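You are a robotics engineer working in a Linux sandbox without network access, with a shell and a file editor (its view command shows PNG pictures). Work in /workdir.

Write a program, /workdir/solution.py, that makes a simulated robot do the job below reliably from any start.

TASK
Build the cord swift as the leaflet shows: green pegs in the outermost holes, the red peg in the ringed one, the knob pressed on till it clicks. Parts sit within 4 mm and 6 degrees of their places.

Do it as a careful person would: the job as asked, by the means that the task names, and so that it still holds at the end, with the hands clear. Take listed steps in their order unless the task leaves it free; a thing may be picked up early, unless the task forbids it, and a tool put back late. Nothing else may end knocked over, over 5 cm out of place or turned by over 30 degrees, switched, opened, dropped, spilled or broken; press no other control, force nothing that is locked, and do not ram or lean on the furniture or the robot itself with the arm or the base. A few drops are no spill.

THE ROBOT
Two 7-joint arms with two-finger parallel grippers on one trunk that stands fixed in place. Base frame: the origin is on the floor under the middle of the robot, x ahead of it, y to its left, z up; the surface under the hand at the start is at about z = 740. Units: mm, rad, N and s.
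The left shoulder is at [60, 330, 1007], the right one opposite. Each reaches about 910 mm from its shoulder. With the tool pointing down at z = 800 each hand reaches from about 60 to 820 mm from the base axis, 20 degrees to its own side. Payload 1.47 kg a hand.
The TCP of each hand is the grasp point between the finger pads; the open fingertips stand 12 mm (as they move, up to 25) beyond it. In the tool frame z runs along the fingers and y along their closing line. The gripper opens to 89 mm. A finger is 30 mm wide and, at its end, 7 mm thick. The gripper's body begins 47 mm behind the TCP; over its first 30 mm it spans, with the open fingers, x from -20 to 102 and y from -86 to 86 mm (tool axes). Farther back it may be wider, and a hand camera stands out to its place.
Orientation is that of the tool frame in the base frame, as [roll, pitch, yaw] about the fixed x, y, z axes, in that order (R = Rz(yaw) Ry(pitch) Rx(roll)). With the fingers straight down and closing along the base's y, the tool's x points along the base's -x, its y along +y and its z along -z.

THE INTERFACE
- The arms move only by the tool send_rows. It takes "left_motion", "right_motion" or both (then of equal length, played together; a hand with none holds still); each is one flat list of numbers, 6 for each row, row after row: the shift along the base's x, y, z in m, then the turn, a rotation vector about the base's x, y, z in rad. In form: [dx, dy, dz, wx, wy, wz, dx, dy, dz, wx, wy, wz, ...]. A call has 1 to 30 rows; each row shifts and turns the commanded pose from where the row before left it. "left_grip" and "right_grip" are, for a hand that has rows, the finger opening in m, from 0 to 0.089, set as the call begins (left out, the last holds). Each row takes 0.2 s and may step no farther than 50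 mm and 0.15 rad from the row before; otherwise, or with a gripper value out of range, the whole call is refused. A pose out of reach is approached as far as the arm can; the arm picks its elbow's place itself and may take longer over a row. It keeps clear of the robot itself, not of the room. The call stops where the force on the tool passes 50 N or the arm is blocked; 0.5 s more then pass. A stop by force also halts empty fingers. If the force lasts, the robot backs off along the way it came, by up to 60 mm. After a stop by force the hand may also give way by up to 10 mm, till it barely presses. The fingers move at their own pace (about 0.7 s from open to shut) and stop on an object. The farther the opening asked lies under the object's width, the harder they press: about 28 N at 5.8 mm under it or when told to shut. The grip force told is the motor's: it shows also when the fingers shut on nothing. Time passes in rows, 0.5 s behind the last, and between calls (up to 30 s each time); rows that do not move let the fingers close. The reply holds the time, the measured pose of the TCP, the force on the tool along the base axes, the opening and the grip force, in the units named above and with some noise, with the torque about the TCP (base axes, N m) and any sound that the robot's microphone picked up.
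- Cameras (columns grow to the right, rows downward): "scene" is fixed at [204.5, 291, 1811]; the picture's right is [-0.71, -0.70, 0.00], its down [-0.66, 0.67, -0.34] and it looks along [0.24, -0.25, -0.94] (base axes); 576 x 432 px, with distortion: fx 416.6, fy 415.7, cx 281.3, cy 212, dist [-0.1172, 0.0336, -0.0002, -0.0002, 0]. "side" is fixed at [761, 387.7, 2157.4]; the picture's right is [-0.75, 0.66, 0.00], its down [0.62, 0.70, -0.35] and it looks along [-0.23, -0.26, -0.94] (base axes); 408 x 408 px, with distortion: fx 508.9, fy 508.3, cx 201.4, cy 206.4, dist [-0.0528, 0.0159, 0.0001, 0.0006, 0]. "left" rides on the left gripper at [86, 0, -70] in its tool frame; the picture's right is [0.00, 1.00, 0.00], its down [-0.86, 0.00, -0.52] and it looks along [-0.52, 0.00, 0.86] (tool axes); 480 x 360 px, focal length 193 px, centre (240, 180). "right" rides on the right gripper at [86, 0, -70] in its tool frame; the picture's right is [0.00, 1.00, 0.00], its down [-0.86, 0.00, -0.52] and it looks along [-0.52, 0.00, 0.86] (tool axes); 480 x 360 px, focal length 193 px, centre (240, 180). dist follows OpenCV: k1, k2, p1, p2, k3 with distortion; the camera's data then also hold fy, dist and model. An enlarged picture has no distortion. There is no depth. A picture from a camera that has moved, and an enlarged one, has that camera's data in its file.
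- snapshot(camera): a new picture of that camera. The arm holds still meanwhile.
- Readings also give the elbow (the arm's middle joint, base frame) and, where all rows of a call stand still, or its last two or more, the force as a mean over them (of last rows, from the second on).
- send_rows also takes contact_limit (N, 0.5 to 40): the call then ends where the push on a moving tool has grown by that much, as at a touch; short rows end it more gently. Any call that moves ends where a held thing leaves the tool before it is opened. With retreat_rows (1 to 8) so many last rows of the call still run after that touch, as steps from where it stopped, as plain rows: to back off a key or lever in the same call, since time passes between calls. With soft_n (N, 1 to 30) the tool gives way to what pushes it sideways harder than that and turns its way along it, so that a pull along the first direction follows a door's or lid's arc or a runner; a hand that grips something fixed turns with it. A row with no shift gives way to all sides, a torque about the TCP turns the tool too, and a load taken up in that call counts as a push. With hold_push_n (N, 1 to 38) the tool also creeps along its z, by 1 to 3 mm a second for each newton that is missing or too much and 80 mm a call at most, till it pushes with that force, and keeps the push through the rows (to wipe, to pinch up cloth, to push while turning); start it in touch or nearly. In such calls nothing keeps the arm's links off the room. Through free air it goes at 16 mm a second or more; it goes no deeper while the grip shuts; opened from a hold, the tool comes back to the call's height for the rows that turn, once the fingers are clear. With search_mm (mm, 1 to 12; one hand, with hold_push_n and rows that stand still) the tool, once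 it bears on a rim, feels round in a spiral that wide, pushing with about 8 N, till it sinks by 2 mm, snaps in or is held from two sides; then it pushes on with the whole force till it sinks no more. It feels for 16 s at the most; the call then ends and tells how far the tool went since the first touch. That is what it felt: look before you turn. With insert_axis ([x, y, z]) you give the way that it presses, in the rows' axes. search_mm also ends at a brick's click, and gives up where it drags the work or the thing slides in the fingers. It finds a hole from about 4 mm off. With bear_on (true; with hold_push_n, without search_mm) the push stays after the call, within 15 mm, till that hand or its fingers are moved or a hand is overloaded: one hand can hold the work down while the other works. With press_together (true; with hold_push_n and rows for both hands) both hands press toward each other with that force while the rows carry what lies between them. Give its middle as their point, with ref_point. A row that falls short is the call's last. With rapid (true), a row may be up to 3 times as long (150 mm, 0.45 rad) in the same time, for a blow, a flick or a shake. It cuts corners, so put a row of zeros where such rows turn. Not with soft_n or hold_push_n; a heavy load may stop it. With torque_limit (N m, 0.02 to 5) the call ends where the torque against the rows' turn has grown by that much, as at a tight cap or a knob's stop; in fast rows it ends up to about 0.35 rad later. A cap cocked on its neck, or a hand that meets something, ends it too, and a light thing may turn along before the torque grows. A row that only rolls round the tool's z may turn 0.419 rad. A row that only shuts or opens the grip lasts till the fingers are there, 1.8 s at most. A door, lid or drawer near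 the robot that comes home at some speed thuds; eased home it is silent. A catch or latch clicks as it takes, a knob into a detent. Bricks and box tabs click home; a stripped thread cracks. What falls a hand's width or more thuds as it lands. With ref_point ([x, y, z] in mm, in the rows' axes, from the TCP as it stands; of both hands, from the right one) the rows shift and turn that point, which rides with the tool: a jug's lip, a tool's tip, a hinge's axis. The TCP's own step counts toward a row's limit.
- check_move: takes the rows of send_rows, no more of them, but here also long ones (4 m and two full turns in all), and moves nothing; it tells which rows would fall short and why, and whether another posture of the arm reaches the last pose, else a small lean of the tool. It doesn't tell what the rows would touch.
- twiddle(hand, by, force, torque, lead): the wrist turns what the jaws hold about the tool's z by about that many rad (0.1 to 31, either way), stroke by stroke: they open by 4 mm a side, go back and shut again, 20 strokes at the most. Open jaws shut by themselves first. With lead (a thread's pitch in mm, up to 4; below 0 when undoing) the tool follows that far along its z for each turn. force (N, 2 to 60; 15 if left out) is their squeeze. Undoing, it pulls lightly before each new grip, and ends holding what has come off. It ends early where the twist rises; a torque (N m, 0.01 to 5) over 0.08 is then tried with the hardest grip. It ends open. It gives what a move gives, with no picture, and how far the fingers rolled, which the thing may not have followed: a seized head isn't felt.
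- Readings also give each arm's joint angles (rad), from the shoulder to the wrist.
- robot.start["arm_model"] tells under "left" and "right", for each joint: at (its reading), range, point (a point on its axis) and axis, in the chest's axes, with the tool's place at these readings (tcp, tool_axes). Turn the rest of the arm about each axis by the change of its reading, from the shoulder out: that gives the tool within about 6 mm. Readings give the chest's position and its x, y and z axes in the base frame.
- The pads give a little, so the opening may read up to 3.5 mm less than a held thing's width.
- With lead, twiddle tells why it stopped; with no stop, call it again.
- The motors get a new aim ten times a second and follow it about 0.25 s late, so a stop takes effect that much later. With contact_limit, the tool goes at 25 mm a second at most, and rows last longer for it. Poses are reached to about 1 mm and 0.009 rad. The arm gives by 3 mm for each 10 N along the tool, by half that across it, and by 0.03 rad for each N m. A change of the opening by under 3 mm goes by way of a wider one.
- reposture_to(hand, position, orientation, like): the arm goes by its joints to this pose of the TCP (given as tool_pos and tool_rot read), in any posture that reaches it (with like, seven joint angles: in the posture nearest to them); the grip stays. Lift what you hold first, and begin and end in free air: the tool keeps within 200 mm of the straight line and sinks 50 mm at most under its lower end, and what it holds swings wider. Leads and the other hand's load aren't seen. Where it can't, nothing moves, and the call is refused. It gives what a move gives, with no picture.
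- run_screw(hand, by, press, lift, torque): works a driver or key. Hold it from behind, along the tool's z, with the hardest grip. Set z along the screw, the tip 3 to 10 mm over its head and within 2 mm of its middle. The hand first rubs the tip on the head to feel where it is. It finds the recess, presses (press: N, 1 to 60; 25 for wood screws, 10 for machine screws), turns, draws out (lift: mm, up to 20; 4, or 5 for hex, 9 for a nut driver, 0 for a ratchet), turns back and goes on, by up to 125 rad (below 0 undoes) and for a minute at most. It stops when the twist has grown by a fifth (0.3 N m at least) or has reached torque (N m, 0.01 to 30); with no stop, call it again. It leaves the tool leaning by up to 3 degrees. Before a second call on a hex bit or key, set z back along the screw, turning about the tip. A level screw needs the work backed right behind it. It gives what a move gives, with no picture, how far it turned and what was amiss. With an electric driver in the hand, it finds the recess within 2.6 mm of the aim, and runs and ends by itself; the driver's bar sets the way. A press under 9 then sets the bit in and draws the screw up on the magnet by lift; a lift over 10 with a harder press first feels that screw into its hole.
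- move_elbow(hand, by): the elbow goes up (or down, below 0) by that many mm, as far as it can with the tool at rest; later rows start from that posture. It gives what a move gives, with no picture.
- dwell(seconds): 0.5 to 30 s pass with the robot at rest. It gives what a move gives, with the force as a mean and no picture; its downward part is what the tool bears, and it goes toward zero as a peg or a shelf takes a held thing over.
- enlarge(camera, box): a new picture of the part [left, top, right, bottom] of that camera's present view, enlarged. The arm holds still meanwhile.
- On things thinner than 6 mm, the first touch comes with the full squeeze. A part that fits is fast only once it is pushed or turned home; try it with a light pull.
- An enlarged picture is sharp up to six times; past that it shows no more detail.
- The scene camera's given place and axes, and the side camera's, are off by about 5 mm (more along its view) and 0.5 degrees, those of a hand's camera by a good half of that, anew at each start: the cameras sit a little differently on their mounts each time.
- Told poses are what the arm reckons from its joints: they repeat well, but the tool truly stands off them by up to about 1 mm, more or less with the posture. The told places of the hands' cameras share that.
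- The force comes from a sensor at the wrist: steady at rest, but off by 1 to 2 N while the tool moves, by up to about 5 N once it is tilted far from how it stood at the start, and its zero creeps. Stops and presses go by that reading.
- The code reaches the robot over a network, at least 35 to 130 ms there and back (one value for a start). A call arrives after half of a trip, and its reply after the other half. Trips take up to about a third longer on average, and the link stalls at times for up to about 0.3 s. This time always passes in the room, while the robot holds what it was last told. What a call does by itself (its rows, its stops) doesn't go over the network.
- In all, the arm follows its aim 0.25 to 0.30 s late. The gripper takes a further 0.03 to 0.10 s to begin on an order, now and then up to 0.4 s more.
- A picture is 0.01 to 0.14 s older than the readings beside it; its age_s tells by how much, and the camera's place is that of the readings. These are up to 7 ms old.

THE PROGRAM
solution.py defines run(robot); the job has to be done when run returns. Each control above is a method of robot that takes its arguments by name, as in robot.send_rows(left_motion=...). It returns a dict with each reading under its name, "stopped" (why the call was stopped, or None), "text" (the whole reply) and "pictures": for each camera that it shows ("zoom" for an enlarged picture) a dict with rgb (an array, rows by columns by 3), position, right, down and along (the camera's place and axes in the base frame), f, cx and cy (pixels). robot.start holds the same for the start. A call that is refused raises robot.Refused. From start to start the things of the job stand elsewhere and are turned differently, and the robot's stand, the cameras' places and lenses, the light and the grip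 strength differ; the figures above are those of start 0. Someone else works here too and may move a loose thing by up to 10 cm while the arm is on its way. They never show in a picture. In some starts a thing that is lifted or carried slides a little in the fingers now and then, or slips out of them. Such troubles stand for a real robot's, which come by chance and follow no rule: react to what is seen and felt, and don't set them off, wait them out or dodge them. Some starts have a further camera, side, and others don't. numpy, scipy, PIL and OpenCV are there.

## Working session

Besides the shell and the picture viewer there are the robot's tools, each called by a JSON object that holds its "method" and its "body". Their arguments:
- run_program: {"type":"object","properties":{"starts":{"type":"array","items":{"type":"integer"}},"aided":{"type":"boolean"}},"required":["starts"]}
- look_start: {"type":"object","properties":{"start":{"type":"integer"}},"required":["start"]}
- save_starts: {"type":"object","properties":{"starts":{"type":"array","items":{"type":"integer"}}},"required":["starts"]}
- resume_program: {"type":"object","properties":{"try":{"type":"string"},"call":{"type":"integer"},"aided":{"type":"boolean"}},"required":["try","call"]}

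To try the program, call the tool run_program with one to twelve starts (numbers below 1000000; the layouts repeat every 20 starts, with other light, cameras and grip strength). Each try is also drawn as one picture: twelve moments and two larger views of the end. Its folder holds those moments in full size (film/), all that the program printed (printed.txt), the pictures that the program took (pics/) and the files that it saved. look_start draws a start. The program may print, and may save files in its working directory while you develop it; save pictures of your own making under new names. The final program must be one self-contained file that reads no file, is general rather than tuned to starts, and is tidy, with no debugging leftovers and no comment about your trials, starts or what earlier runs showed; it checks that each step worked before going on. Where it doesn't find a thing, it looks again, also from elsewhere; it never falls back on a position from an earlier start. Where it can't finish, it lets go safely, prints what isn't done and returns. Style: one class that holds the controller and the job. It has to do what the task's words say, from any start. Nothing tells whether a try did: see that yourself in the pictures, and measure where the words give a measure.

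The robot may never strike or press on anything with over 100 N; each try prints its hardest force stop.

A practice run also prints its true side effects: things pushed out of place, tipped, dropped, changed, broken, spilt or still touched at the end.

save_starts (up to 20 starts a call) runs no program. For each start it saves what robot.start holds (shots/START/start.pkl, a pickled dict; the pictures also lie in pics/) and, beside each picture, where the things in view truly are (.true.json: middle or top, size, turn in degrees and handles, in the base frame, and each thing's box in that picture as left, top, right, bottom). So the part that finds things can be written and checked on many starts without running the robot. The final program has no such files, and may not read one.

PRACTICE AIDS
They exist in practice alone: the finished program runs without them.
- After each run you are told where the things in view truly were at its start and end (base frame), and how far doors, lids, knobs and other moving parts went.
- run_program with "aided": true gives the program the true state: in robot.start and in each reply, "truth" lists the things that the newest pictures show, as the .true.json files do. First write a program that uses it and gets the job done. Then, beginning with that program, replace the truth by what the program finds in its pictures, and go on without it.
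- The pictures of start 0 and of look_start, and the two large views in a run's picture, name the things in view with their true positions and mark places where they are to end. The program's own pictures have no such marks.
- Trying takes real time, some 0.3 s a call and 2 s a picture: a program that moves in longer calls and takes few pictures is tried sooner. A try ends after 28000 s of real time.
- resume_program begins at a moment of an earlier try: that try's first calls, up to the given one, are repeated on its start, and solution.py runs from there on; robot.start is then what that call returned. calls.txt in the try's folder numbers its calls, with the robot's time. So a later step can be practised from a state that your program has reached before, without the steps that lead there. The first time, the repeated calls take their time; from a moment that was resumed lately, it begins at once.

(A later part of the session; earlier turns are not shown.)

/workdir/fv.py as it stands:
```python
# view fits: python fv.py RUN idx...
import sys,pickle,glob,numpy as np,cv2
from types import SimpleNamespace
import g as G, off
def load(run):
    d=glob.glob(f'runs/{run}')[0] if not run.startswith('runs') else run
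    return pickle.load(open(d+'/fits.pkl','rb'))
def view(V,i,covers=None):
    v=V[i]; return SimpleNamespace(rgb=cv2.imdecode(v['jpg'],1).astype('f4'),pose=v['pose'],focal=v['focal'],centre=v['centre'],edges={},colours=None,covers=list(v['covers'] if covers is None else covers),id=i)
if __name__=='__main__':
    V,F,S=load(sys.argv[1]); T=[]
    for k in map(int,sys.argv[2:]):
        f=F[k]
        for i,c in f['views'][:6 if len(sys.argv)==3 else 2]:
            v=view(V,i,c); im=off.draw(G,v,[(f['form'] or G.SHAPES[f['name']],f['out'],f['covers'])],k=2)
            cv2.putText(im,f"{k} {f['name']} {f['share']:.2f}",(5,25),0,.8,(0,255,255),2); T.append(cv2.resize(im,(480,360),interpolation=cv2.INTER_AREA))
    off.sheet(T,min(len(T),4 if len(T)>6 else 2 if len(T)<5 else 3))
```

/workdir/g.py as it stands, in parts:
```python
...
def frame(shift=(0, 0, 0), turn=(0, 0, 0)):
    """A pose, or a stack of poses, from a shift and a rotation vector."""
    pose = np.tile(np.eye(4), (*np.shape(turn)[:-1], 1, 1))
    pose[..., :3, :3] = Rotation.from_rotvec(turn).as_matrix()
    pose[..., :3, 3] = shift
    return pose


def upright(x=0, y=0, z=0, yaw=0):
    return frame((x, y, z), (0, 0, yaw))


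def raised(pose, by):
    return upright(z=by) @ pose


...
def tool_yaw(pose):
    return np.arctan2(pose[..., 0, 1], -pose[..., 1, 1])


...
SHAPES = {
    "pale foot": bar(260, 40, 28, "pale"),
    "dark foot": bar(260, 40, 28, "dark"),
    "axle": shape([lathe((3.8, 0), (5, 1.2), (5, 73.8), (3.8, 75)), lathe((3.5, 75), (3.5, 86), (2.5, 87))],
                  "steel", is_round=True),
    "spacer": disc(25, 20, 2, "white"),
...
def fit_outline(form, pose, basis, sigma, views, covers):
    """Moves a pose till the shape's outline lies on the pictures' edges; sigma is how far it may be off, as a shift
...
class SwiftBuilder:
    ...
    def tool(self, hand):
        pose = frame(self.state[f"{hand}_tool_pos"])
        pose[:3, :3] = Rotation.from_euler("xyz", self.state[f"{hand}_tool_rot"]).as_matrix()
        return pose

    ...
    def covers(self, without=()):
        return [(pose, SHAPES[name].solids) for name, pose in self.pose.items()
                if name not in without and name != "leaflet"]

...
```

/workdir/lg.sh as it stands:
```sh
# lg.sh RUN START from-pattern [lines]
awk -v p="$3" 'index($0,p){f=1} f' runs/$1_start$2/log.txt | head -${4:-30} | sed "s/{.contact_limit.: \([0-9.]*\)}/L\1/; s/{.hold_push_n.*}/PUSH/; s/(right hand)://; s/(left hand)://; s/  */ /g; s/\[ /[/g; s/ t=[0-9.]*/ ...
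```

{"method": "run_program", "body": {"starts": [6,18,15,16,17,19,8,12], "aided": true}}

```text
start 6: the program ran to its end; ended at 605 s after 419 calls; force stops 0; side effects: none; picture: runs/015_start6/film.png
truly, at the start (base frame, mm): pale swift foot middle [727.0, 173.0, 754.0], turned 65.0 degrees; dark swift foot middle [586.0, 517.0, 754.0], turned -180.0 degrees; white spacer middle [599.0, 163.0, 750.0], turned 85.0 degrees; pale swift arm middle [628.0, 366.0, 750.0], turned 8.0 degrees; dark swift arm middle [669.0, -131.0, 750.0], turned -1.0 degrees; long green peg middle [602.0, -198.0, 803.0], turned -99.0 degrees; long green peg middle [649.0, -206.0, 803.0], turned -99.0 degrees; long green peg middle [744.0, -221.0, 803.0], turned -99.0 degrees; long green peg middle [791.0, -229.0, 803.0], turned -99.0 degrees; short red peg middle [696.0, -213.0, 778.0], turned -99.0 degrees; brass collar middle [590.0, -14.0, 745.0], turned 54.0 degrees; steel axle middle [838.0, -237.0, 792.0], turned -99.0 degrees; yellow ball knob middle [686.0, -19.0, 754.0], turned -158.0 degrees; battery charger middle [787.0, -670.0, 1103.0], turned -90.0 degrees; left unit top drawer middle [753.0, -915.0, 936.0], slid to 0.0 (shut 0.0, open 420.0); left unit second drawer middle [753.0, -915.0, 791.0], slid to 0.0 (shut 0.0, open 420.0)
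truly, at the end (base frame, mm): pale swift foot middle [580.0, 1.0, 754.0], turned -46.0 degrees; dark swift foot middle [580.0, 1.0, 754.0], turned -136.0 degrees; white spacer middle [580.0, 1.0, 778.0], turned 74.0 degrees; pale swift arm middle [579.0, 2.0, 798.0], turned -47.0 degrees; dark swift arm middle [579.0, 2.0, 798.0], turned 43.0 degrees; long green peg middle [689.0, -114.0, 849.0], turned -87.0 degrees; long green peg middle [469.0, 118.0, 849.0], turned -71.0 degrees; long green peg middle [697.0, 110.0, 849.0], turned -56.0 degrees; long green peg middle [462.0, -107.0, 849.0], turned -124.0 degrees; short red peg middle [638.0, 56.0, 824.0], turned -94.0 degrees; brass collar middle [579.0, 2.0, 813.0], turned 54.0 degrees; steel axle middle [580.0, 1.0, 787.0], turned -12.0 degrees; yellow ball knob middle [580.0, 1.0, 833.0], turned -23.0 degrees
truly, parts that move: left unit top drawer slides from 0 (shut) to 420 (open) mm: 0 at the start, 0 to 0 on the way, 0 at the end; left unit second drawer slides from 0 (shut) to 420 (open) mm: 0 at the start, 0 to 0 on the way, 0 at the end
The swift is built.

start 18: the program ran to its end; ended at 509 s after 358 calls; force stops 0; side effects: none; picture: runs/015_start18/film.png
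truly, at the start (base frame, mm): pale swift foot middle [651.0, 62.0, 754.0], turned 179.0 degrees; dark swift foot middle [689.0, 355.0, 754.0], turned 16.0 degrees; white spacer middle [660.0, 246.0, 750.0], turned -121.0 degrees; pale swift arm middle [643.0, 452.0, 750.0], turned -177.0 degrees; dark swift arm middle [633.0, -25.0, 750.0], turned -5.0 degrees; long green peg middle [434.0, -180.0, 803.0], turned -108.0 degrees; long green peg middle [480.0, -194.0, 803.0], turned -108.0 degrees; long green peg middle [571.0, -223.0, 803.0], turned -108.0 degrees; long green peg middle [617.0, -237.0, 803.0], turned -108.0 degrees; short red peg middle [525.0, -209.0, 778.0], turned -108.0 degrees; brass collar middle [521.0, 357.0, 745.0], turned 80.0 degrees; steel axle middle [663.0, -252.0, 792.0], turned -108.0 degrees; yellow ball knob middle [714.0, 126.0, 754.0], turned -145.0 degrees; peg block middle [548.0, -216.0, 754.0], turned -18.0 degrees
truly, at the end (base frame, mm): pale swift foot middle [543.0, 51.0, 754.0], turned 165.0 degrees; dark swift foot middle [543.0, 51.0, 754.0], turned -105.0 degrees; white spacer middle [544.0, 50.0, 778.0], turned -123.0 degrees; pale swift arm middle [544.0, 49.0, 798.0], turned 165.0 degrees; dark swift arm middle [544.0, 49.0, 798.0], turned -105.0 degrees; long green peg middle [699.0, 9.0, 849.0], turned -65.0 degrees; long green peg middle [390.0, 90.0, 849.0], turned -86.0 degrees; long green peg middle [503.0, -106.0, 849.0], turned -57.0 degrees; long green peg middle [585.0, 204.0, 849.0], turned -2.0 degrees; short red peg middle [524.0, -28.0, 824.0], turned -100.0 degrees; brass collar middle [545.0, 49.0, 813.0], turned 18.0 degrees; steel axle middle [544.0, 50.0, 787.0], turned -71.0 degrees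; yellow ball knob middle [545.0, 48.0, 833.0], turned 169.0 degrees; peg block middle [548.0, -216.0, 754.0], turned -18.0 degrees
The swift is built.

start 15: the program ran to its end; ended at 571 s after 387 calls; force stops 0; side effects: none; picture: runs/015_start15/film.png
truly, at the start (base frame, mm): pale swift foot middle [532.0, 136.0, 754.0], turned 98.0 degrees; dark swift foot middle [369.0, 241.0, 754.0], turned -65.0 degrees; white spacer middle [392.0, -120.0, 750.0], turned 166.0 degrees; pale swift arm middle [514.0, 453.0, 750.0], turned -165.0 degrees; dark swift arm middle [485.0, -223.0, 750.0], turned -179.0 degrees; long green peg middle [407.0, -315.0, 803.0], turned -88.0 degrees; long green peg middle [455.0, -313.0, 803.0], turned -88.0 degrees; long green peg middle [551.0, -310.0, 803.0], turned -88.0 degrees; long green peg middle [599.0, -308.0, 803.0], turned -88.0 degrees; short red peg middle [503.0, -312.0, 778.0], turned -88.0 degrees; brass collar middle [519.0, -119.0, 745.0], turned 77.0 degrees; steel axle middle [647.0, -306.0, 792.0], turned -88.0 degrees; yellow ball knob middle [432.0, 39.0, 754.0], turned -56.0 degrees; peg block middle [527.0, -311.0, 754.0], turned 2.0 degrees
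truly, at the end (base frame, mm): pale swift foot middle [491.0, 65.0, 754.0], turned 75.0 degrees; dark swift foot middle [491.0, 65.0, 754.0], turned -15.0 degrees; white spacer middle [492.0, 64.0, 778.0], turned -133.0 degrees; pale swift arm middle [493.0, 64.0, 798.0], turned 74.0 degrees; dark swift arm middle [493.0, 64.0, 798.0], turned 164.0 degrees; long green peg middle [449.0, -90.0, 849.0], turned -67.0 degrees; long green peg middle [536.0, 218.0, 849.0], turned 41.0 degrees; long green peg middle [339.0, 107.0, 849.0], turned -33.0 degrees; long green peg middle [647.0, 20.0, 849.0], turned -71.0 degrees; short red peg middle [416.0, 86.0, 824.0], turned -96.0 degrees; brass collar middle [493.0, 63.0, 813.0], turned 50.0 degrees; yellow ball knob middle [494.0, 63.0, 833.0], turned -54.0 degrees; peg block middle [526.0, -311.0, 754.0], turned 2.0 degrees
The swift is built.

start 16: the program ran to its end; ended at 595 s after 412 calls; force stops 0; side effects: none; picture: runs/015_start16/film.png
truly, at the start (base frame, mm): pale swift foot middle [561.0, -218.0, 754.0], turned 176.0 degrees; dark swift foot middle [578.0, -27.0, 754.0], turned 79.0 degrees; white spacer middle [555.0, 390.0, 750.0], turned 59.0 degrees; pale swift arm middle [553.0, 217.0, 750.0], turned 180.0 degrees; dark swift arm middle [576.0, -323.0, 750.0], turned -5.0 degrees; long green peg middle [518.0, -410.0, 803.0], turned -88.0 degrees; long green peg middle [566.0, -408.0, 803.0], turned -88.0 degrees; long green peg middle [661.0, -405.0, 803.0], turned -88.0 degrees; long green peg middle [709.0, -403.0, 803.0], turned -88.0 degrees; short red peg middle [613.0, -407.0, 778.0], turned -88.0 degrees; brass collar middle [673.0, -48.0, 745.0],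 turned -178.0 degrees; steel axle middle [757.0, -402.0, 792.0], turned -88.0 degrees; yellow ball knob middle [361.0, -443.0, 754.0], turned 13.0 degrees; peg block middle [637.0, -406.0, 754.0], turned 2.0 degrees; cord swift leaflet middle [884.0, -2.0, 873.0], turned -97.0 degrees
truly, at the end (base frame, mm): pale swift foot middle [497.0, 12.0, 754.0], turned -105.0 degrees; dark swift foot middle [497.0, 12.0, 754.0], turned -15.0 degrees; white spacer middle [497.0, 12.0, 778.0], turned 106.0 degrees; pale swift arm middle [497.0, 12.0, 798.0], turned 74.0 degrees; dark swift arm middle [497.0, 12.0, 798.0], turned -16.0 degrees; long green peg middle [454.0, -142.0, 849.0], turned 14.0 degrees; long green peg middle [541.0, 166.0, 849.0], turned 27.0 degrees; long green peg middle [651.0, -32.0, 849.0], turned -82.0 degrees; long green peg middle [344.0, 56.0, 849.0], turned -14.0 degrees; short red peg middle [574.0, -10.0, 824.0], turned -29.0 degrees; brass collar middle [497.0, 12.0, 813.0], turned -122.0 degrees; steel axle middle [497.0, 12.0, 787.0], turned -41.0 degrees; yellow ball knob middle [497.0, 12.0, 833.0], turned 99.0 degrees
Trouble: the green peg 1 has slipped out of the fingers
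The swift is built.

start 17: the program ran to its end; ended at 466 s after 337 calls; force stops 0; side effects: none; picture: runs/015_start17/film.png
truly, at the start (base frame, mm): pale swift foot middle [609.0, 90.0, 754.0], turned -132.0 degrees; dark swift foot middle [759.0, 58.0, 754.0], turned -92.0 degrees; white spacer middle [447.0, 141.0, 750.0], turned -178.0 degrees; pale swift arm middle [611.0, 308.0, 750.0], turned -11.0 degrees; dark swift arm middle [577.0, -127.0, 750.0], turned -1.0 degrees; long green peg middle [595.0, -296.0, 803.0], turned -83.0 degrees; long green peg middle [642.0, -290.0, 803.0], turned -83.0 degrees; long green peg middle [738.0, -279.0, 803.0], turned -83.0 degrees; long green peg middle [785.0, -273.0, 803.0], turned -83.0 degrees; short red peg middle [690.0, -284.0, 778.0], turned -83.0 degrees; brass collar middle [498.0, -296.0, 745.0], turned 85.0 degrees; steel axle middle [833.0, -267.0, 792.0], turned -83.0 degrees; yellow ball knob middle [693.0, -188.0, 754.0], turned 107.0 degrees; peg block middle [714.0, -282.0, 754.0], turned 7.0 degrees
truly, at the end (base frame, mm): pale swift foot middle [547.0, 50.0, 754.0], turned 180.0 degrees; dark swift foot middle [547.0, 50.0, 754.0], turned -90.0 degrees; white spacer middle [547.0, 50.0, 778.0], turned -165.0 degrees; pale swift arm middle [547.0, 50.0, 798.0], turned -1.0 degrees; dark swift arm middle [547.0, 50.0, 798.0], turned 89.0 degrees; long green peg middle [707.0, 48.0, 849.0], turned 20.0 degrees; long green peg middle [387.0, 52.0, 849.0], turned -50.0 degrees; long green peg middle [548.0, 210.0, 849.0], turned -27.0 degrees; long green peg middle [545.0, -110.0, 849.0], turned -27.0 degrees; short red peg middle [548.0, 130.0, 824.0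], turned -45.0 degrees; brass collar middle [547.0, 50.0, 813.0], turned 104.0 degrees; steel axle middle [547.0, 50.0, 787.0], turned -95.0 degrees; yellow ball knob middle [547.0, 50.0, 833.0], turned 117.0 degrees
The swift is built.

start 19: the program ran to its end; ended at 598 s after 420 calls; force stops 0; side effects: none; picture: runs/015_start19/film.png
truly, at the start (base frame, mm): pale swift foot middle [454.0, 45.0, 754.0], turned -89.0 degrees; dark swift foot middle [391.0, 127.0, 754.0], turned 92.0 degrees; white spacer middle [307.0, 84.0, 750.0], turned 50.0 degrees; pale swift arm middle [514.0, 441.0, 750.0], turned 165.0 degrees; dark swift arm middle [481.0, -173.0, 750.0], turned 3.0 degrees; long green peg middle [401.0, -290.0, 803.0], turned -100.0 degrees; long green peg middle [449.0, -298.0, 803.0], turned -100.0 degrees; long green peg middle [543.0, -314.0, 803.0], turned -100.0 degrees; long green peg middle [591.0, -322.0, 803.0], turned -100.0 degrees; short red peg middle [496.0, -306.0, 778.0], turned -100.0 degrees; brass collar middle [560.0, 56.0, 745.0], turned 108.0 degrees; steel axle middle [638.0, -330.0, 792.0], turned -100.0 degrees; yellow ball knob middle [523.0, -2.0, 754.0], turned -70.0 degrees; peg block middle [520.0, -310.0, 754.0], turned -10.0 degrees; cord swift leaflet middle [722.0, 133.0, 873.0], turned -91.0 degrees
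truly, at the end (base frame, mm): pale swift foot middle [374.0, -92.0, 754.0], turned -30.0 degrees; dark swift foot middle [374.0, -91.0, 754.0], turned 60.0 degrees; white spacer middle [373.0, -91.0, 778.0], turned 8.0 degrees; pale swift arm middle [373.0, -91.0, 798.0], turned 151.0 degrees; dark swift arm middle [372.0, -91.0, 798.0], turned 61.0 degrees; long green peg middle [513.0, -168.0, 849.0], turned -61.0 degrees; long green peg middle [232.0, -14.0, 849.0], turned -31.0 degrees; long green peg middle [450.0, 49.0, 849.0], turned -63.0 degrees; long green peg middle [295.0, -232.0, 849.0], turned -89.0 degrees; short red peg middle [411.0, -21.0, 824.0], turned -89.0 degrees; brass collar middle [372.0, -91.0, 813.0], turned 82.0 degrees; steel axle middle [373.0, -91.0, 787.0], turned -87.0 degrees; yellow ball knob middle [372.0, -91.0, 833.0], turned -111.0 degrees; peg block middle [520.0, -310.0, 754.0], turned -10.0 degrees
Trouble: the pale foot is not where it was
The swift is built.

start 8: the program ran to its end; ended at 585 s after 389 calls; force stops 0; side effects: none; picture: runs/015_start8/film.png
truly, at the start (base frame, mm): pale swift foot middle [668.0, 14.0, 754.0], turned 54.0 degrees; dark swift foot middle [710.0, 278.0, 754.0], turned 4.0 degrees; white spacer middle [513.0, 239.0, 750.0], turned -50.0 degrees; pale swift arm middle [732.0, 417.0, 750.0], turned 15.0 degrees; dark swift arm middle [634.0, -226.0, 750.0], turned 0.0 degrees; long green peg middle [489.0, -289.0, 803.0], turned -90.0 degrees; long green peg middle [537.0, -290.0, 803.0], turned -90.0 degrees; long green peg middle [633.0, -290.0, 803.0], turned -90.0 degrees; long green peg middle [681.0, -290.0, 803.0], turned -90.0 degrees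; short red peg middle [585.0, -290.0, 778.0], turned -90.0 degrees; brass collar middle [656.0, 178.0, 745.0], turned -156.0 degrees; steel axle middle [729.0, -290.0, 792.0], turned -90.0 degrees; yellow ball knob middle [816.0, -45.0, 754.0], turned -151.0 degrees
truly, at the end (base frame, mm): pale swift foot middle [575.0, -29.0, 754.0], turned -45.0 degrees; dark swift foot middle [575.0, -30.0, 754.0], turned 45.0 degrees; white spacer middle [575.0, -30.0, 778.0], turned -76.0 degrees; pale swift arm middle [575.0, -30.0, 798.0], turned -46.0 degrees; dark swift arm middle [574.0, -30.0, 798.0], turned 44.0 degrees; long green peg middle [687.0, -144.0, 849.0], turned -67.0 degrees; long green peg middle [463.0, 84.0, 849.0], turned -34.0 degrees; long green peg middle [689.0, 82.0, 849.0], turned -135.0 degrees; long green peg middle [460.0, -142.0, 849.0], turned -47.0 degrees; short red peg middle [632.0, 26.0, 824.0], turned -79.0 degrees; brass collar middle [575.0, -30.0, 813.0], turned -160.0 degrees; steel axle middle [575.0, -30.0, 787.0], turned -19.0 degrees; yellow ball knob middle [575.0, -30.0, 833.0], turned -87.0 degrees; peg block middle [608.0, -290.0, 754.0], turned 0.0 degrees
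Trouble: the pale foot has slipped out of the fingers
The swift is built.

start 12: the program ran to its end; ended at 255 s after 176 calls; force stops 0; side effects: none; picture: runs/015_start12/film.png
truly, at the start (base frame, mm): pale swift foot middle [522.0, 152.0, 754.0], turned 93.0 degrees; dark swift foot middle [610.0, 330.0, 754.0], turned 0.0 degrees; white spacer middle [417.0, 89.0, 750.0], turned -102.0 degrees; pale swift arm middle [610.0, 458.0, 750.0], turned 1.0 degrees; dark swift arm middle [581.0, -135.0, 750.0], turned 175.0 degrees; long green peg middle [554.0, -221.0, 803.0], turned -100.0 degrees; long green peg middle [602.0, -230.0, 803.0], turned -100.0 degrees; long green peg middle [696.0, -247.0, 803.0], turned -100.0 degrees; long green peg middle [743.0, -256.0, 803.0], turned -100.0 degrees; short red peg middle [649.0, -238.0, 778.0], turned -100.0 degrees; brass collar middle [629.0, 34.0, 745.0], turned 20.0 degrees; steel axle middle [791.0, -264.0, 792.0], turned -100.0 degrees; yellow ball knob middle [755.0, 74.0, 754.0], turned 109.0 degrees
truly, at the end (base frame, mm): pale swift foot middle [549.0, 59.0, 754.0], turned 30.0 degrees; dark swift foot middle [549.0, 59.0, 754.0], turned -60.0 degrees; white spacer middle [417.0, 89.0, 750.0], turned -102.0 degrees; pale swift arm middle [610.0, 458.0, 750.0], turned 1.0 degrees; dark swift arm middle [581.0, -135.0, 750.0], turned 175.0 degrees; long green peg middle [554.0, -221.0, 803.0], turned -100.0 degrees; long green peg middle [601.0, -230.0, 803.0], turned -100.0 degrees; long green peg middle [696.0, -247.0, 803.0], turned -100.0 degrees; long green peg middle [743.0, -255.0, 803.0], turned -100.0 degrees; short red peg middle [649.0, -238.0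, 778.0], turned -100.0 degrees; brass collar middle [607.0, 221.0, 745.0], turned 66.0 degrees; steel axle middle [886.0, -296.0, 745.0], turned -77.0 degrees; yellow ball knob middle [755.0, 74.0, 754.0], turned 109.0 degrees
Trouble: the right arm did not get where it was sent
Trouble: the right arm did not get where it was sent
t), (0, 0, 1)),
                         ~~~~~~~~~~~~~~~^^^^^^^^^^^^^^^^^^^^^^^^^
  File "numpy/random/_generator.pyx", line 677, in numpy.random._generator.Generator.integers
  File "numpy/random/_bounded_integers.pyx", line 1334, in numpy.random._bounded_integers._rand_int64
ValueError: high <= 0
```

```bash
cd /workdir && cp g.py old/g_015.py && sh lg.sh 015 12 "TAKE axle" 60 200 | grep -v "^ final"; grep -h "END\|ELBOW" runs/015_*/log.txt | cut -c1-200
```

```text
TAKE axle #94 r p=[370.2 -315. 1109.7] F=[0.3 0.4 0.2] w39.6 cost 4.1 tilt 0.30 yaw 0.08 open 23 at [-1. -0. 75.]
 truth steel axle [791.0, -264.0, 792.0] -100.0 0 [748.0, 835.0]
 fit#29 axle q=0.81 d=[0.1 0.6 0.1] r=[0.2 0.1 -6.2] mid=[790.3 -263.6 791.6] yaw=-16.5 lean=0
 #103 r p=[789.1 -264.4 823.5] F=[-0.1 0.4 -0.1] w9.9 e=[-0.4 -0.9 -0.1] 
LEAVE axle #103 ('dark foot', 25)
 truth steel axle [552.0, 59.0, 817.0] -103.0 1 [773.0, 861.0]
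 fit#30 axle q=0.70 d=[4.8 0.3 3.5] r=[-0.2 3. -0.1] mid=[556.3 59.5 840.4] yaw=-14.4 lean=3
 fit#31 axle q=0.75 d=[-6.8 -0.2 -6.1] r=[0.3 -18.3 0.2] mid=[536.1 60. 848.1] yaw=-15.2 lean=18
 fit#32 other q=0.72 d=[1.6 -0.4 -0. ] r=[-0. 0. -0.3] mid=[549.9 57.7 754. ] yaw=-60.0 lean=0
 fit#33 dark foot q=0.76 d=[-1.6 0. -0. ] r=[-0. 0. -0.] mid=[549. 59.1 754. ] yaw=-60.0 lean=0
 #110 r p=[555. 62.3 866.5] F=[-1.2 -1.2 17.6] w7.1 e=[2.42 3.34 14.25] STOP None 
TROUBLE RuntimeError('the right arm did not get where it was sent') #110
LEAVE axle #110 ()
 #111 r p=[552.3 59.3 912.2] F=[0.2 0.4 -0.6] w6.9 e=[-2.7 -3. -14.3] STOP None 
 truth steel axle [804.0, -264.0, 815.0] -103.0 2 [771.0, 859.0]
 fit#34 axle q=0.50 d=[-1. 0.2 -1. ] r=[-0.1 -1.1 -0.1] mid=[788.4 -263.2 842.2] yaw=-16.5 lean=1
 fit#35 axle q=0.50 d=[0. -0.5 1.4] r=[-0.2 -3.7 0. ] mid=[789.9 -262.6 841.5] yaw=-16.7 lean=4
 #117 r p=[798.6 -263.1 866.6] F=[-1.1 0.4 11.4] w6.9 e=[3.53 0.72 14.64] STOP None 
 #118 r p=[799.4 -264. 865.8] F=[0.7 0.2 24.4] w6.9 e=[4.33 -0.18 13.84] STOP None 
 #119 r p=[799.9 -263.8 866.3] F=[-1.2 0.5 2.5] w6.9 L3 e=[0.5 0.2 126.3] STOP row 3 
SURVEY #122
 fit#36 other q=0.71 d=[-0.3 -0.6 0. ] r=[0. -0. 0.3] mid=[549.5 59.9 754. ] yaw=-149.6 lean=0
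 fit#37 pale arm q=0.66 d=[-1.5 -5.1 0. ] r=[-0. 0. 0.] mid=[610.6 459.9 750. ] yaw=1.4 lean=0
 fit#38 pale arm q=0.27 d=[1.8 2.5 -0. ] r=[0. 0. -0.6] mid=[659.2 -249.8 750. ] yaw=-10.4 lean=0
 fit#39 dark arm q=0.68 d=[-0.1 0.2 0. ] r=[-0. 0. -0.] mid=[581.9 -134.8 750. ] yaw=-5.4 lean=0
 fit#40 dark arm q=0.30 d=[-0.4 -1. 0. ] r=[-0. 0. -0.4] mid=[683.5 -231.9 750. ] yaw=-10.2 lean=0
 fit#41 block q=0.67 d=[-3.1 -0.1 0. ] r=[-0. 0. -1.1] mid=[671.9 -242.6 754. ] yaw=-10.3 lean=0
 fit#42 spacer q=0.79 d=[2.7 -0.3 0. ] r=[0. -0. -1.3] mid=[416.7 89.7 750. ] yaw=-1.3 lean=0
 fit#43 spacer q=0.35 d=[-7. -1.8 -0. ] r=[-0. -0. 1.6] mid=[1007. 301.2 750. ] yaw=1.6 lean=0
 fit#44 collar q=0.40 d=[-7.2 -1.1 0. ] r=[-0. -0. -1.7] mid=[751.8 73.9 745. ] yaw=-1.7 lean=0
 fit#45 collar q=0.77 d=[-1. -0.3 0. ] r=[-0. 0. 3.7] mid=[608. 221.7 745. ] yaw=3.7 lean=0
 fit#46 knob q=0.95 d=[-2. -1.4 0. ] r=[-0. -0. 3.2] mid=[754. 73.6 753.5] yaw=3.2 lean=0
SEARCH axle #136 snap 1
 hunt [([348.0, 494.0, 766.0], 124, 0.5), ([309.0, 427.0, 779.0], 173, 0.48), ([375.0, 450.0, 800.0], 52, 0.47)]
 fit#47 axle q=0.88 d=[-4.5 0.2 -1.8] r=[0.1 -12.3 1.5] mid=[776.5 -261.7 788.7] yaw=-8.8 lean=12
 fit#48 axle q=0.39 d=[1.3 0.4 0.9] r=[-0.5 1.1 -9.3] mid=[550.7 58.3 787.4] yaw=-69.0 lean=1
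 hunt [([728.0, -262.0, 784.0], 138, 0.09)]
 fit#49 axle q=0.33 d=[-5.7 0.5 -1.5] r=[0.4 -10.2 2. ] mid=[776.9 -261.6 789.3] yaw=-8.4 lean=10
Traceback (most recent call last):
 File "solution.py", line 1435, in run
 try: B.run()
 ~~~~~^^
 File "solution.py", line 1342, in run
 self.survey()
 ~~~~~~~~~~~^^
 File "solution.py", line 1423, in survey
 s.now=None; log('SURVEY',f'#{s.robot.n}'); r=super().survey(*a,**k); log(' missing',[n for n in SHAPES if n not in s.pose])
 ~~~~~~~~~~~~~~^^^^^^^^
 File "solution.py", line 937, in survey
 self.search(name, views)
 ~~~~~~~~~~~^^^^^^^^^^^^^
 File "solution.py", line 1427, in search
 super().search(n,views); s.truths(n)
 ~~~~~~~~~~~~~~^^^^^^^^^
 File "solution.py", line 1003, in search
 found = hunt(form, close, self.pose, places[norm((places - middle)[:, :2], axis=1) < 50], 1)
 File "solution.py", line 1376, in hunt
 r=_hunt(form,*a,**k); log(' hunt',[((p@form.middle)[:3,3].round().tolist(),round(np.degrees(lean(p))),round(float(s),2)) for p,s in r]); return r
 File "solution.py", line 568, in hunt
 poses = frame(places[random.integers(len(places), size=total)] + np.outer(30 * np.abs(height), (0, 0, 1)),
END 2 486 39 254.6
END 13 1090 51 570.8
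   #10 t=18.4 r p=[ 369.6 -330.3 1071.5] F=[0.1 0.3 0. ] w=88.9  e=[-0.4 -0.3 -0.9]  ELBOW 185 [-3.0, -145.0, 1231.0]
END 13 1092 55 595.0
   #58 t=103.4 l p=[548.9 108.1 831.1] F=[ 0.9  0.2 -1.7] w=40.0  e=[ 0.36 -0.36  1.3 ]  ELBOW 184 [241.9, 449.0, 1210.1]
   #61 t=105.0 l p=[546.5 106.8 813.9] F=[ 0.9  0.3 -1.6] w=40.0  e=[-0.77 -0.81  0.44]  ELBOW 186 [250.1, 447.0, 1204.1]
   #62 t=106.1 l p=[547.9 107.9 807. ] F=[ 0.7  0.1 -1.7] w=40.0 {'contact_limit': 3.5} e=[ 0.63  0.29 -0.46]  ELBOW 186 [253.0, 446.9, 1201.0]
   #63 t=107.1 l p=[547.3 107.4 802.9] F=[ 0.9  0.2 -1.9] w=40.0 {'contact_limit': 3.5} e=[ 0.03 -0.21 -0.06]  ELBOW 185 [254.1, 445.0, 1200.9]
   #64 t=109.7 l p=[547.4 107.3 771.9] F=[ 0.9  0.5 -0.4] w=40.0 {'contact_limit': 3.5} e=[ 0.13 -0.31  1.44] STOP row 9  ELBOW 194 [269.9, 447.0, 1182.1]
   #65 t=112.1 l p=[546.9 108.7 772.1] F=[0.8 0.2 0.1] w=53.5  e=[-0.5  1.4  0.2]  ELBOW 193 [269.1, 447.1, 1182.8]
   #66 t=113.8 l p=[546.7 108.8 831.5] F=[0.7 0.4 0. ] w=53.5  e=[-0.2  0.1 -0.6]  ELBOW 182 [241.1, 448.0, 1211.9]
   #69 t=116.2 l p=[546.6 107.8 960.3] F=[ 0.7  0.4 -0.2] w=53.5  e=[-0.1 -1.   0.3]  ELBOW 152 [188.0, 439.0, 1252.9]
   #330 t=457.0 l p=[ 369.3  314.9 1110.4] F=[ 0.5 -0.2 -0.3] w=40.0  e=[-0.7 -0.1  0.4]  ELBOW 154 [-3.0, 487.1, 1252.0]
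END 13 891 47 466.2
END 13 977 53 508.5
END 13 1129 80 598.3
   #156 t=256.1 r p=[580.7  -0.4 886.1] F=[-0.4  0.5 -0.5] w=9.6  e=[0.35 0.54 0.22]  ELBOW -158 [278.9, -378.0, 1203.1]
   #159 t=257.9 r p=[578.5  -1.4 867.3] F=[ 0.2  0.3 -1. ] w=9.6  e=[-0.51  0.18 -0.5 ]  ELBOW -159 [281.7, -378.0, 1198.9]
   #160 t=259.1 r p=[579.3  -2.1 862.2] F=[ 0.3  0.1 -0.8] w=9.6 {'contact_limit': 3.5} e=[ 0.29 -0.52  0.4 ]  ELBOW -161 [283.7, -379.1, 1197.0]
   #161 t=260.1 r p=[579.1  -1.5 857. ] F=[-0.3  0.6 -1.1] w=9.6 {'contact_limit': 3.5} e=[ 0.09  0.08 -0.3 ]  ELBOW -161 [286.0, -377.0, 1195.0]
   #162 t=262.6 r p=[579.2  -1.4 830.8] F=[0.3 0.4 0. ] w=9.6 {'contact_limit': 3.5} e=[0.19 0.18 3.  ] STOP row 8  ELBOW -164 [294.1, -375.9, 1185.1]
   #163 t=264.3 r p=[579.2  -1.4 830.8] F=[-0.3  0.1 -0.2] w=22.8  e=[0. 0. 0.]  ELBOW -164 [294.1, -375.9, 1185.1]
   #164 t=266.2 r p=[578.9  -1.7 890.7] F=[-0.3  0.4 -0.8] w=22.8  e=[-0.3 -0.3 -0.1]  ELBOW -156 [274.1, -378.9, 1207.8]
   #234 t=365.4 r p=[ 369.3 -316.  1109.9] F=[-0.1  0.1 -0.7] w=39.6  e=[-0.7 -1.  -0.1]  ELBOW -158 [-1.0, -490.9, 1250.0]
   #405 t=588.4 r p=[ 370.1 -314.3 1110.2] F=[ 0.3 -0.1 -0.4] w=39.6  e=[0.1 0.7 0.2]  ELBOW -172 [8.0, -504.9, 1242.1]
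   #413 t=598.1 r p=[ 409.8 -299.9 1089.9] F=[ 0.6  0.1 -0.3] w=88.8  e=[-0.2  0.1 -0.1]  ELBOW -150 [34.9, -483.1, 1261.0]
   #419 t=605.0 r p=[ 369.1 -315.1 1109.5] F=[0.1 0.2 0. ] w=40.0  e=[-0.9 -0.1 -0.5]  ELBOW -196 [25.1, -528.0, 1226.9]
END 13 1073 52 605.0
END 13 1068 76 585.3
```

```bash
cd /workdir && cat > q4.py <<'E'
import fv,glob,sys,numpy as np,g as G,off
from g import *
np.set_printoptions(precision=2,suppress=True,linewidth=200)
for d in sys.argv[1:]:
    V,F,S=fv.load(d); out=[]
    for k,f in enumerate(F):
        if f['sigma'][1]==.3 and f['sigma'][0]==2:
            vs=[fv.view(V,*v) for v in f['views']]; tool=vs[0].covers[0][0]; form=SHAPES[f['name']]
            basis=upright(*(tool@frame((0,0,15)))[:3,3],tool_yaw(tool)); R=[]
            for s in (0,8,16,24,32)[:2 if form.size[2]<30 else 5]:
                Q,q=fit_outline(form,raised(f['pose'],-s),basis,(2,.3,2.5,.004,.04,.004),vs,[]); R.append((q,(f['pose']-Q)[2,3]))
            print(d[-3:],k,f['name'][:7],' '.join(f'{q:.2f}/{z:.0f}' for q,z in R),end=' | ')
    print()
E
export OMP_NUM_THREADS=1; (python q4.py 015_start12 015_start6 015_start8 > v/o1.txt & python q4.py 015_start16 015_start19 > v/o2.txt; wait); cat v/o1.txt v/o2.txt; python fv.py 015_start12 30 34
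```

```text
t12 19 pale fo 0.87/4 0.87/4 | t12 22 collar 0.95/4 0.95/4 | t12 25 dark fo 0.87/1 0.87/1 | t12 30 axle 0.70/4 0.72/10 0.67/18 0.82/26 0.90/30 | t12 34 axle 0.62/-1 0.50/7 0.37/15 0.22/22 0.17/30 | 
rt6 18 dark ar 0.95/1 0.95/1 | rt6 21 collar 0.96/-0 0.96/-0 | rt6 24 knob 1.00/-1 1.00/-1 | rt6 27 pale fo 0.85/-0 0.87/0 | rt6 30 dark fo 0.58/0 0.71/-0 | rt6 36 axle 0.93/-0 0.93/2 0.74/18 0.68/22 0.71/30 | rt6 41 spacer 0.90/-1 0.91/-1 | rt6 46 pale ar 0.81/0 0.81/2 | rt6 51 dark ar 0.95/1 0.95/1 | rt6 56 collar 0.97/-0 0.96/0 | rt6 61 knob 0.98/-0 0.98/-0 | rt6 66 green p 1.00/1 1.00/1 0.92/8 0.85/17 0.71/28 | rt6 71 green p 0.99/-0 0.94/6 0.91/11 0.80/17 0.72/25 | rt6 76 green p 0.91/2 0.89/7 0.63/14 0.59/22 0.53/30 | rt6 81 green p 0.89/1 0.88/5 0.85/13 0.77/21 0.64/31 | rt6 86 red peg 0.97/2 0.97/4 0.76/11 0.62/14 0.48/23 | 
rt8 35 pale fo 0.90/1 0.90/1 | rt8 38 dark fo 0.96/1 0.96/1 | rt8 43 axle 0.96/-1 0.91/2 0.77/12 0.59/24 0.58/28 | rt8 48 spacer 0.88/-0 0.88/-0 | rt8 53 pale ar 0.59/1 0.76/1 | rt8 59 dark ar 0.91/2 0.91/2 | rt8 64 collar 0.97/0 0.97/0 | rt8 69 knob 0.93/-0 0.92/-0 | rt8 74 green p 1.00/1 1.00/1 0.90/8 0.73/20 0.66/28 | rt8 79 green p 0.99/0 0.98/1 0.89/7 0.79/15 0.65/27 | rt8 84 green p 0.90/1 0.81/6 0.67/15 0.59/21 0.52/30 | rt8 89 green p 0.99/-0 0.93/5 0.90/7 0.79/16 0.64/27 | rt8 94 red peg 0.93/2 0.91/5 0.85/8 0.58/16 0.50/25 | 
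t16 19 pale fo 0.89/1 0.89/1 | t16 22 dark fo 0.97/4 0.97/4 | t16 27 axle 0.88/2 0.89/8 0.75/14 0.77/21 0.61/31 | t16 32 spacer 0.78/-1 0.81/-1 | t16 37 pale ar 0.88/0 0.87/1 | t16 42 collar 0.92/-1 0.93/-0 | t16 45 dark ar 0.97/0 0.97/0 | t16 50 collar 0.95/-1 0.95/-0 | t16 55 knob 0.98/-1 0.99/-0 | t16 70 green p 1.00/-0 1.00/1 0.92/7 0.87/15 0.68/25 | t16 75 green p 0.98/0 0.99/3 0.91/12 0.70/22 0.55/27 | t16 80 green p 0.99/0 1.00/1 0.91/8 0.79/18 0.68/28 | t16 85 green p 0.98/-1 0.98/-0 0.82/8 0.68/17 0.45/30 | t16 90 red peg 0.90/-2 0.86/-0 0.64/11 0.55/17 0.41/24 | 
t19 19 dark ar 0.93/-1 0.89/-0 | t19 43 pale fo 0.91/0 0.93/0 | t19 46 dark fo 0.93/-1 0.93/-1 | t19 51 axle 0.78/-2 0.71/3 0.77/14 0.77/19 0.63/29 | t19 56 spacer 0.87/-2 0.78/-2 | t19 61 pale ar 0.90/-0 0.90/0 | t19 66 dark ar 0.91/-1 0.89/-1 | t19 71 collar 0.73/-2 0.73/-1 | t19 77 knob 0.95/-1 0.95/-1 | t19 82 green p 0.98/-1 0.97/1 0.87/10 0.72/17 0.61/27 | t19 87 green p 0.97/-3 0.85/1 0.74/8 0.59/16 0.55/28 | t19 92 green p 0.96/-1 0.97/1 0.85/10 0.76/16 0.63/26 | t19 97 green p 0.86/-1 0.78/4 0.77/10 0.77/15 0.62/25 | t19 102 red peg 0.93/-3 0.92/0 0.62/11 0.58/19 0.51/27 | 
```

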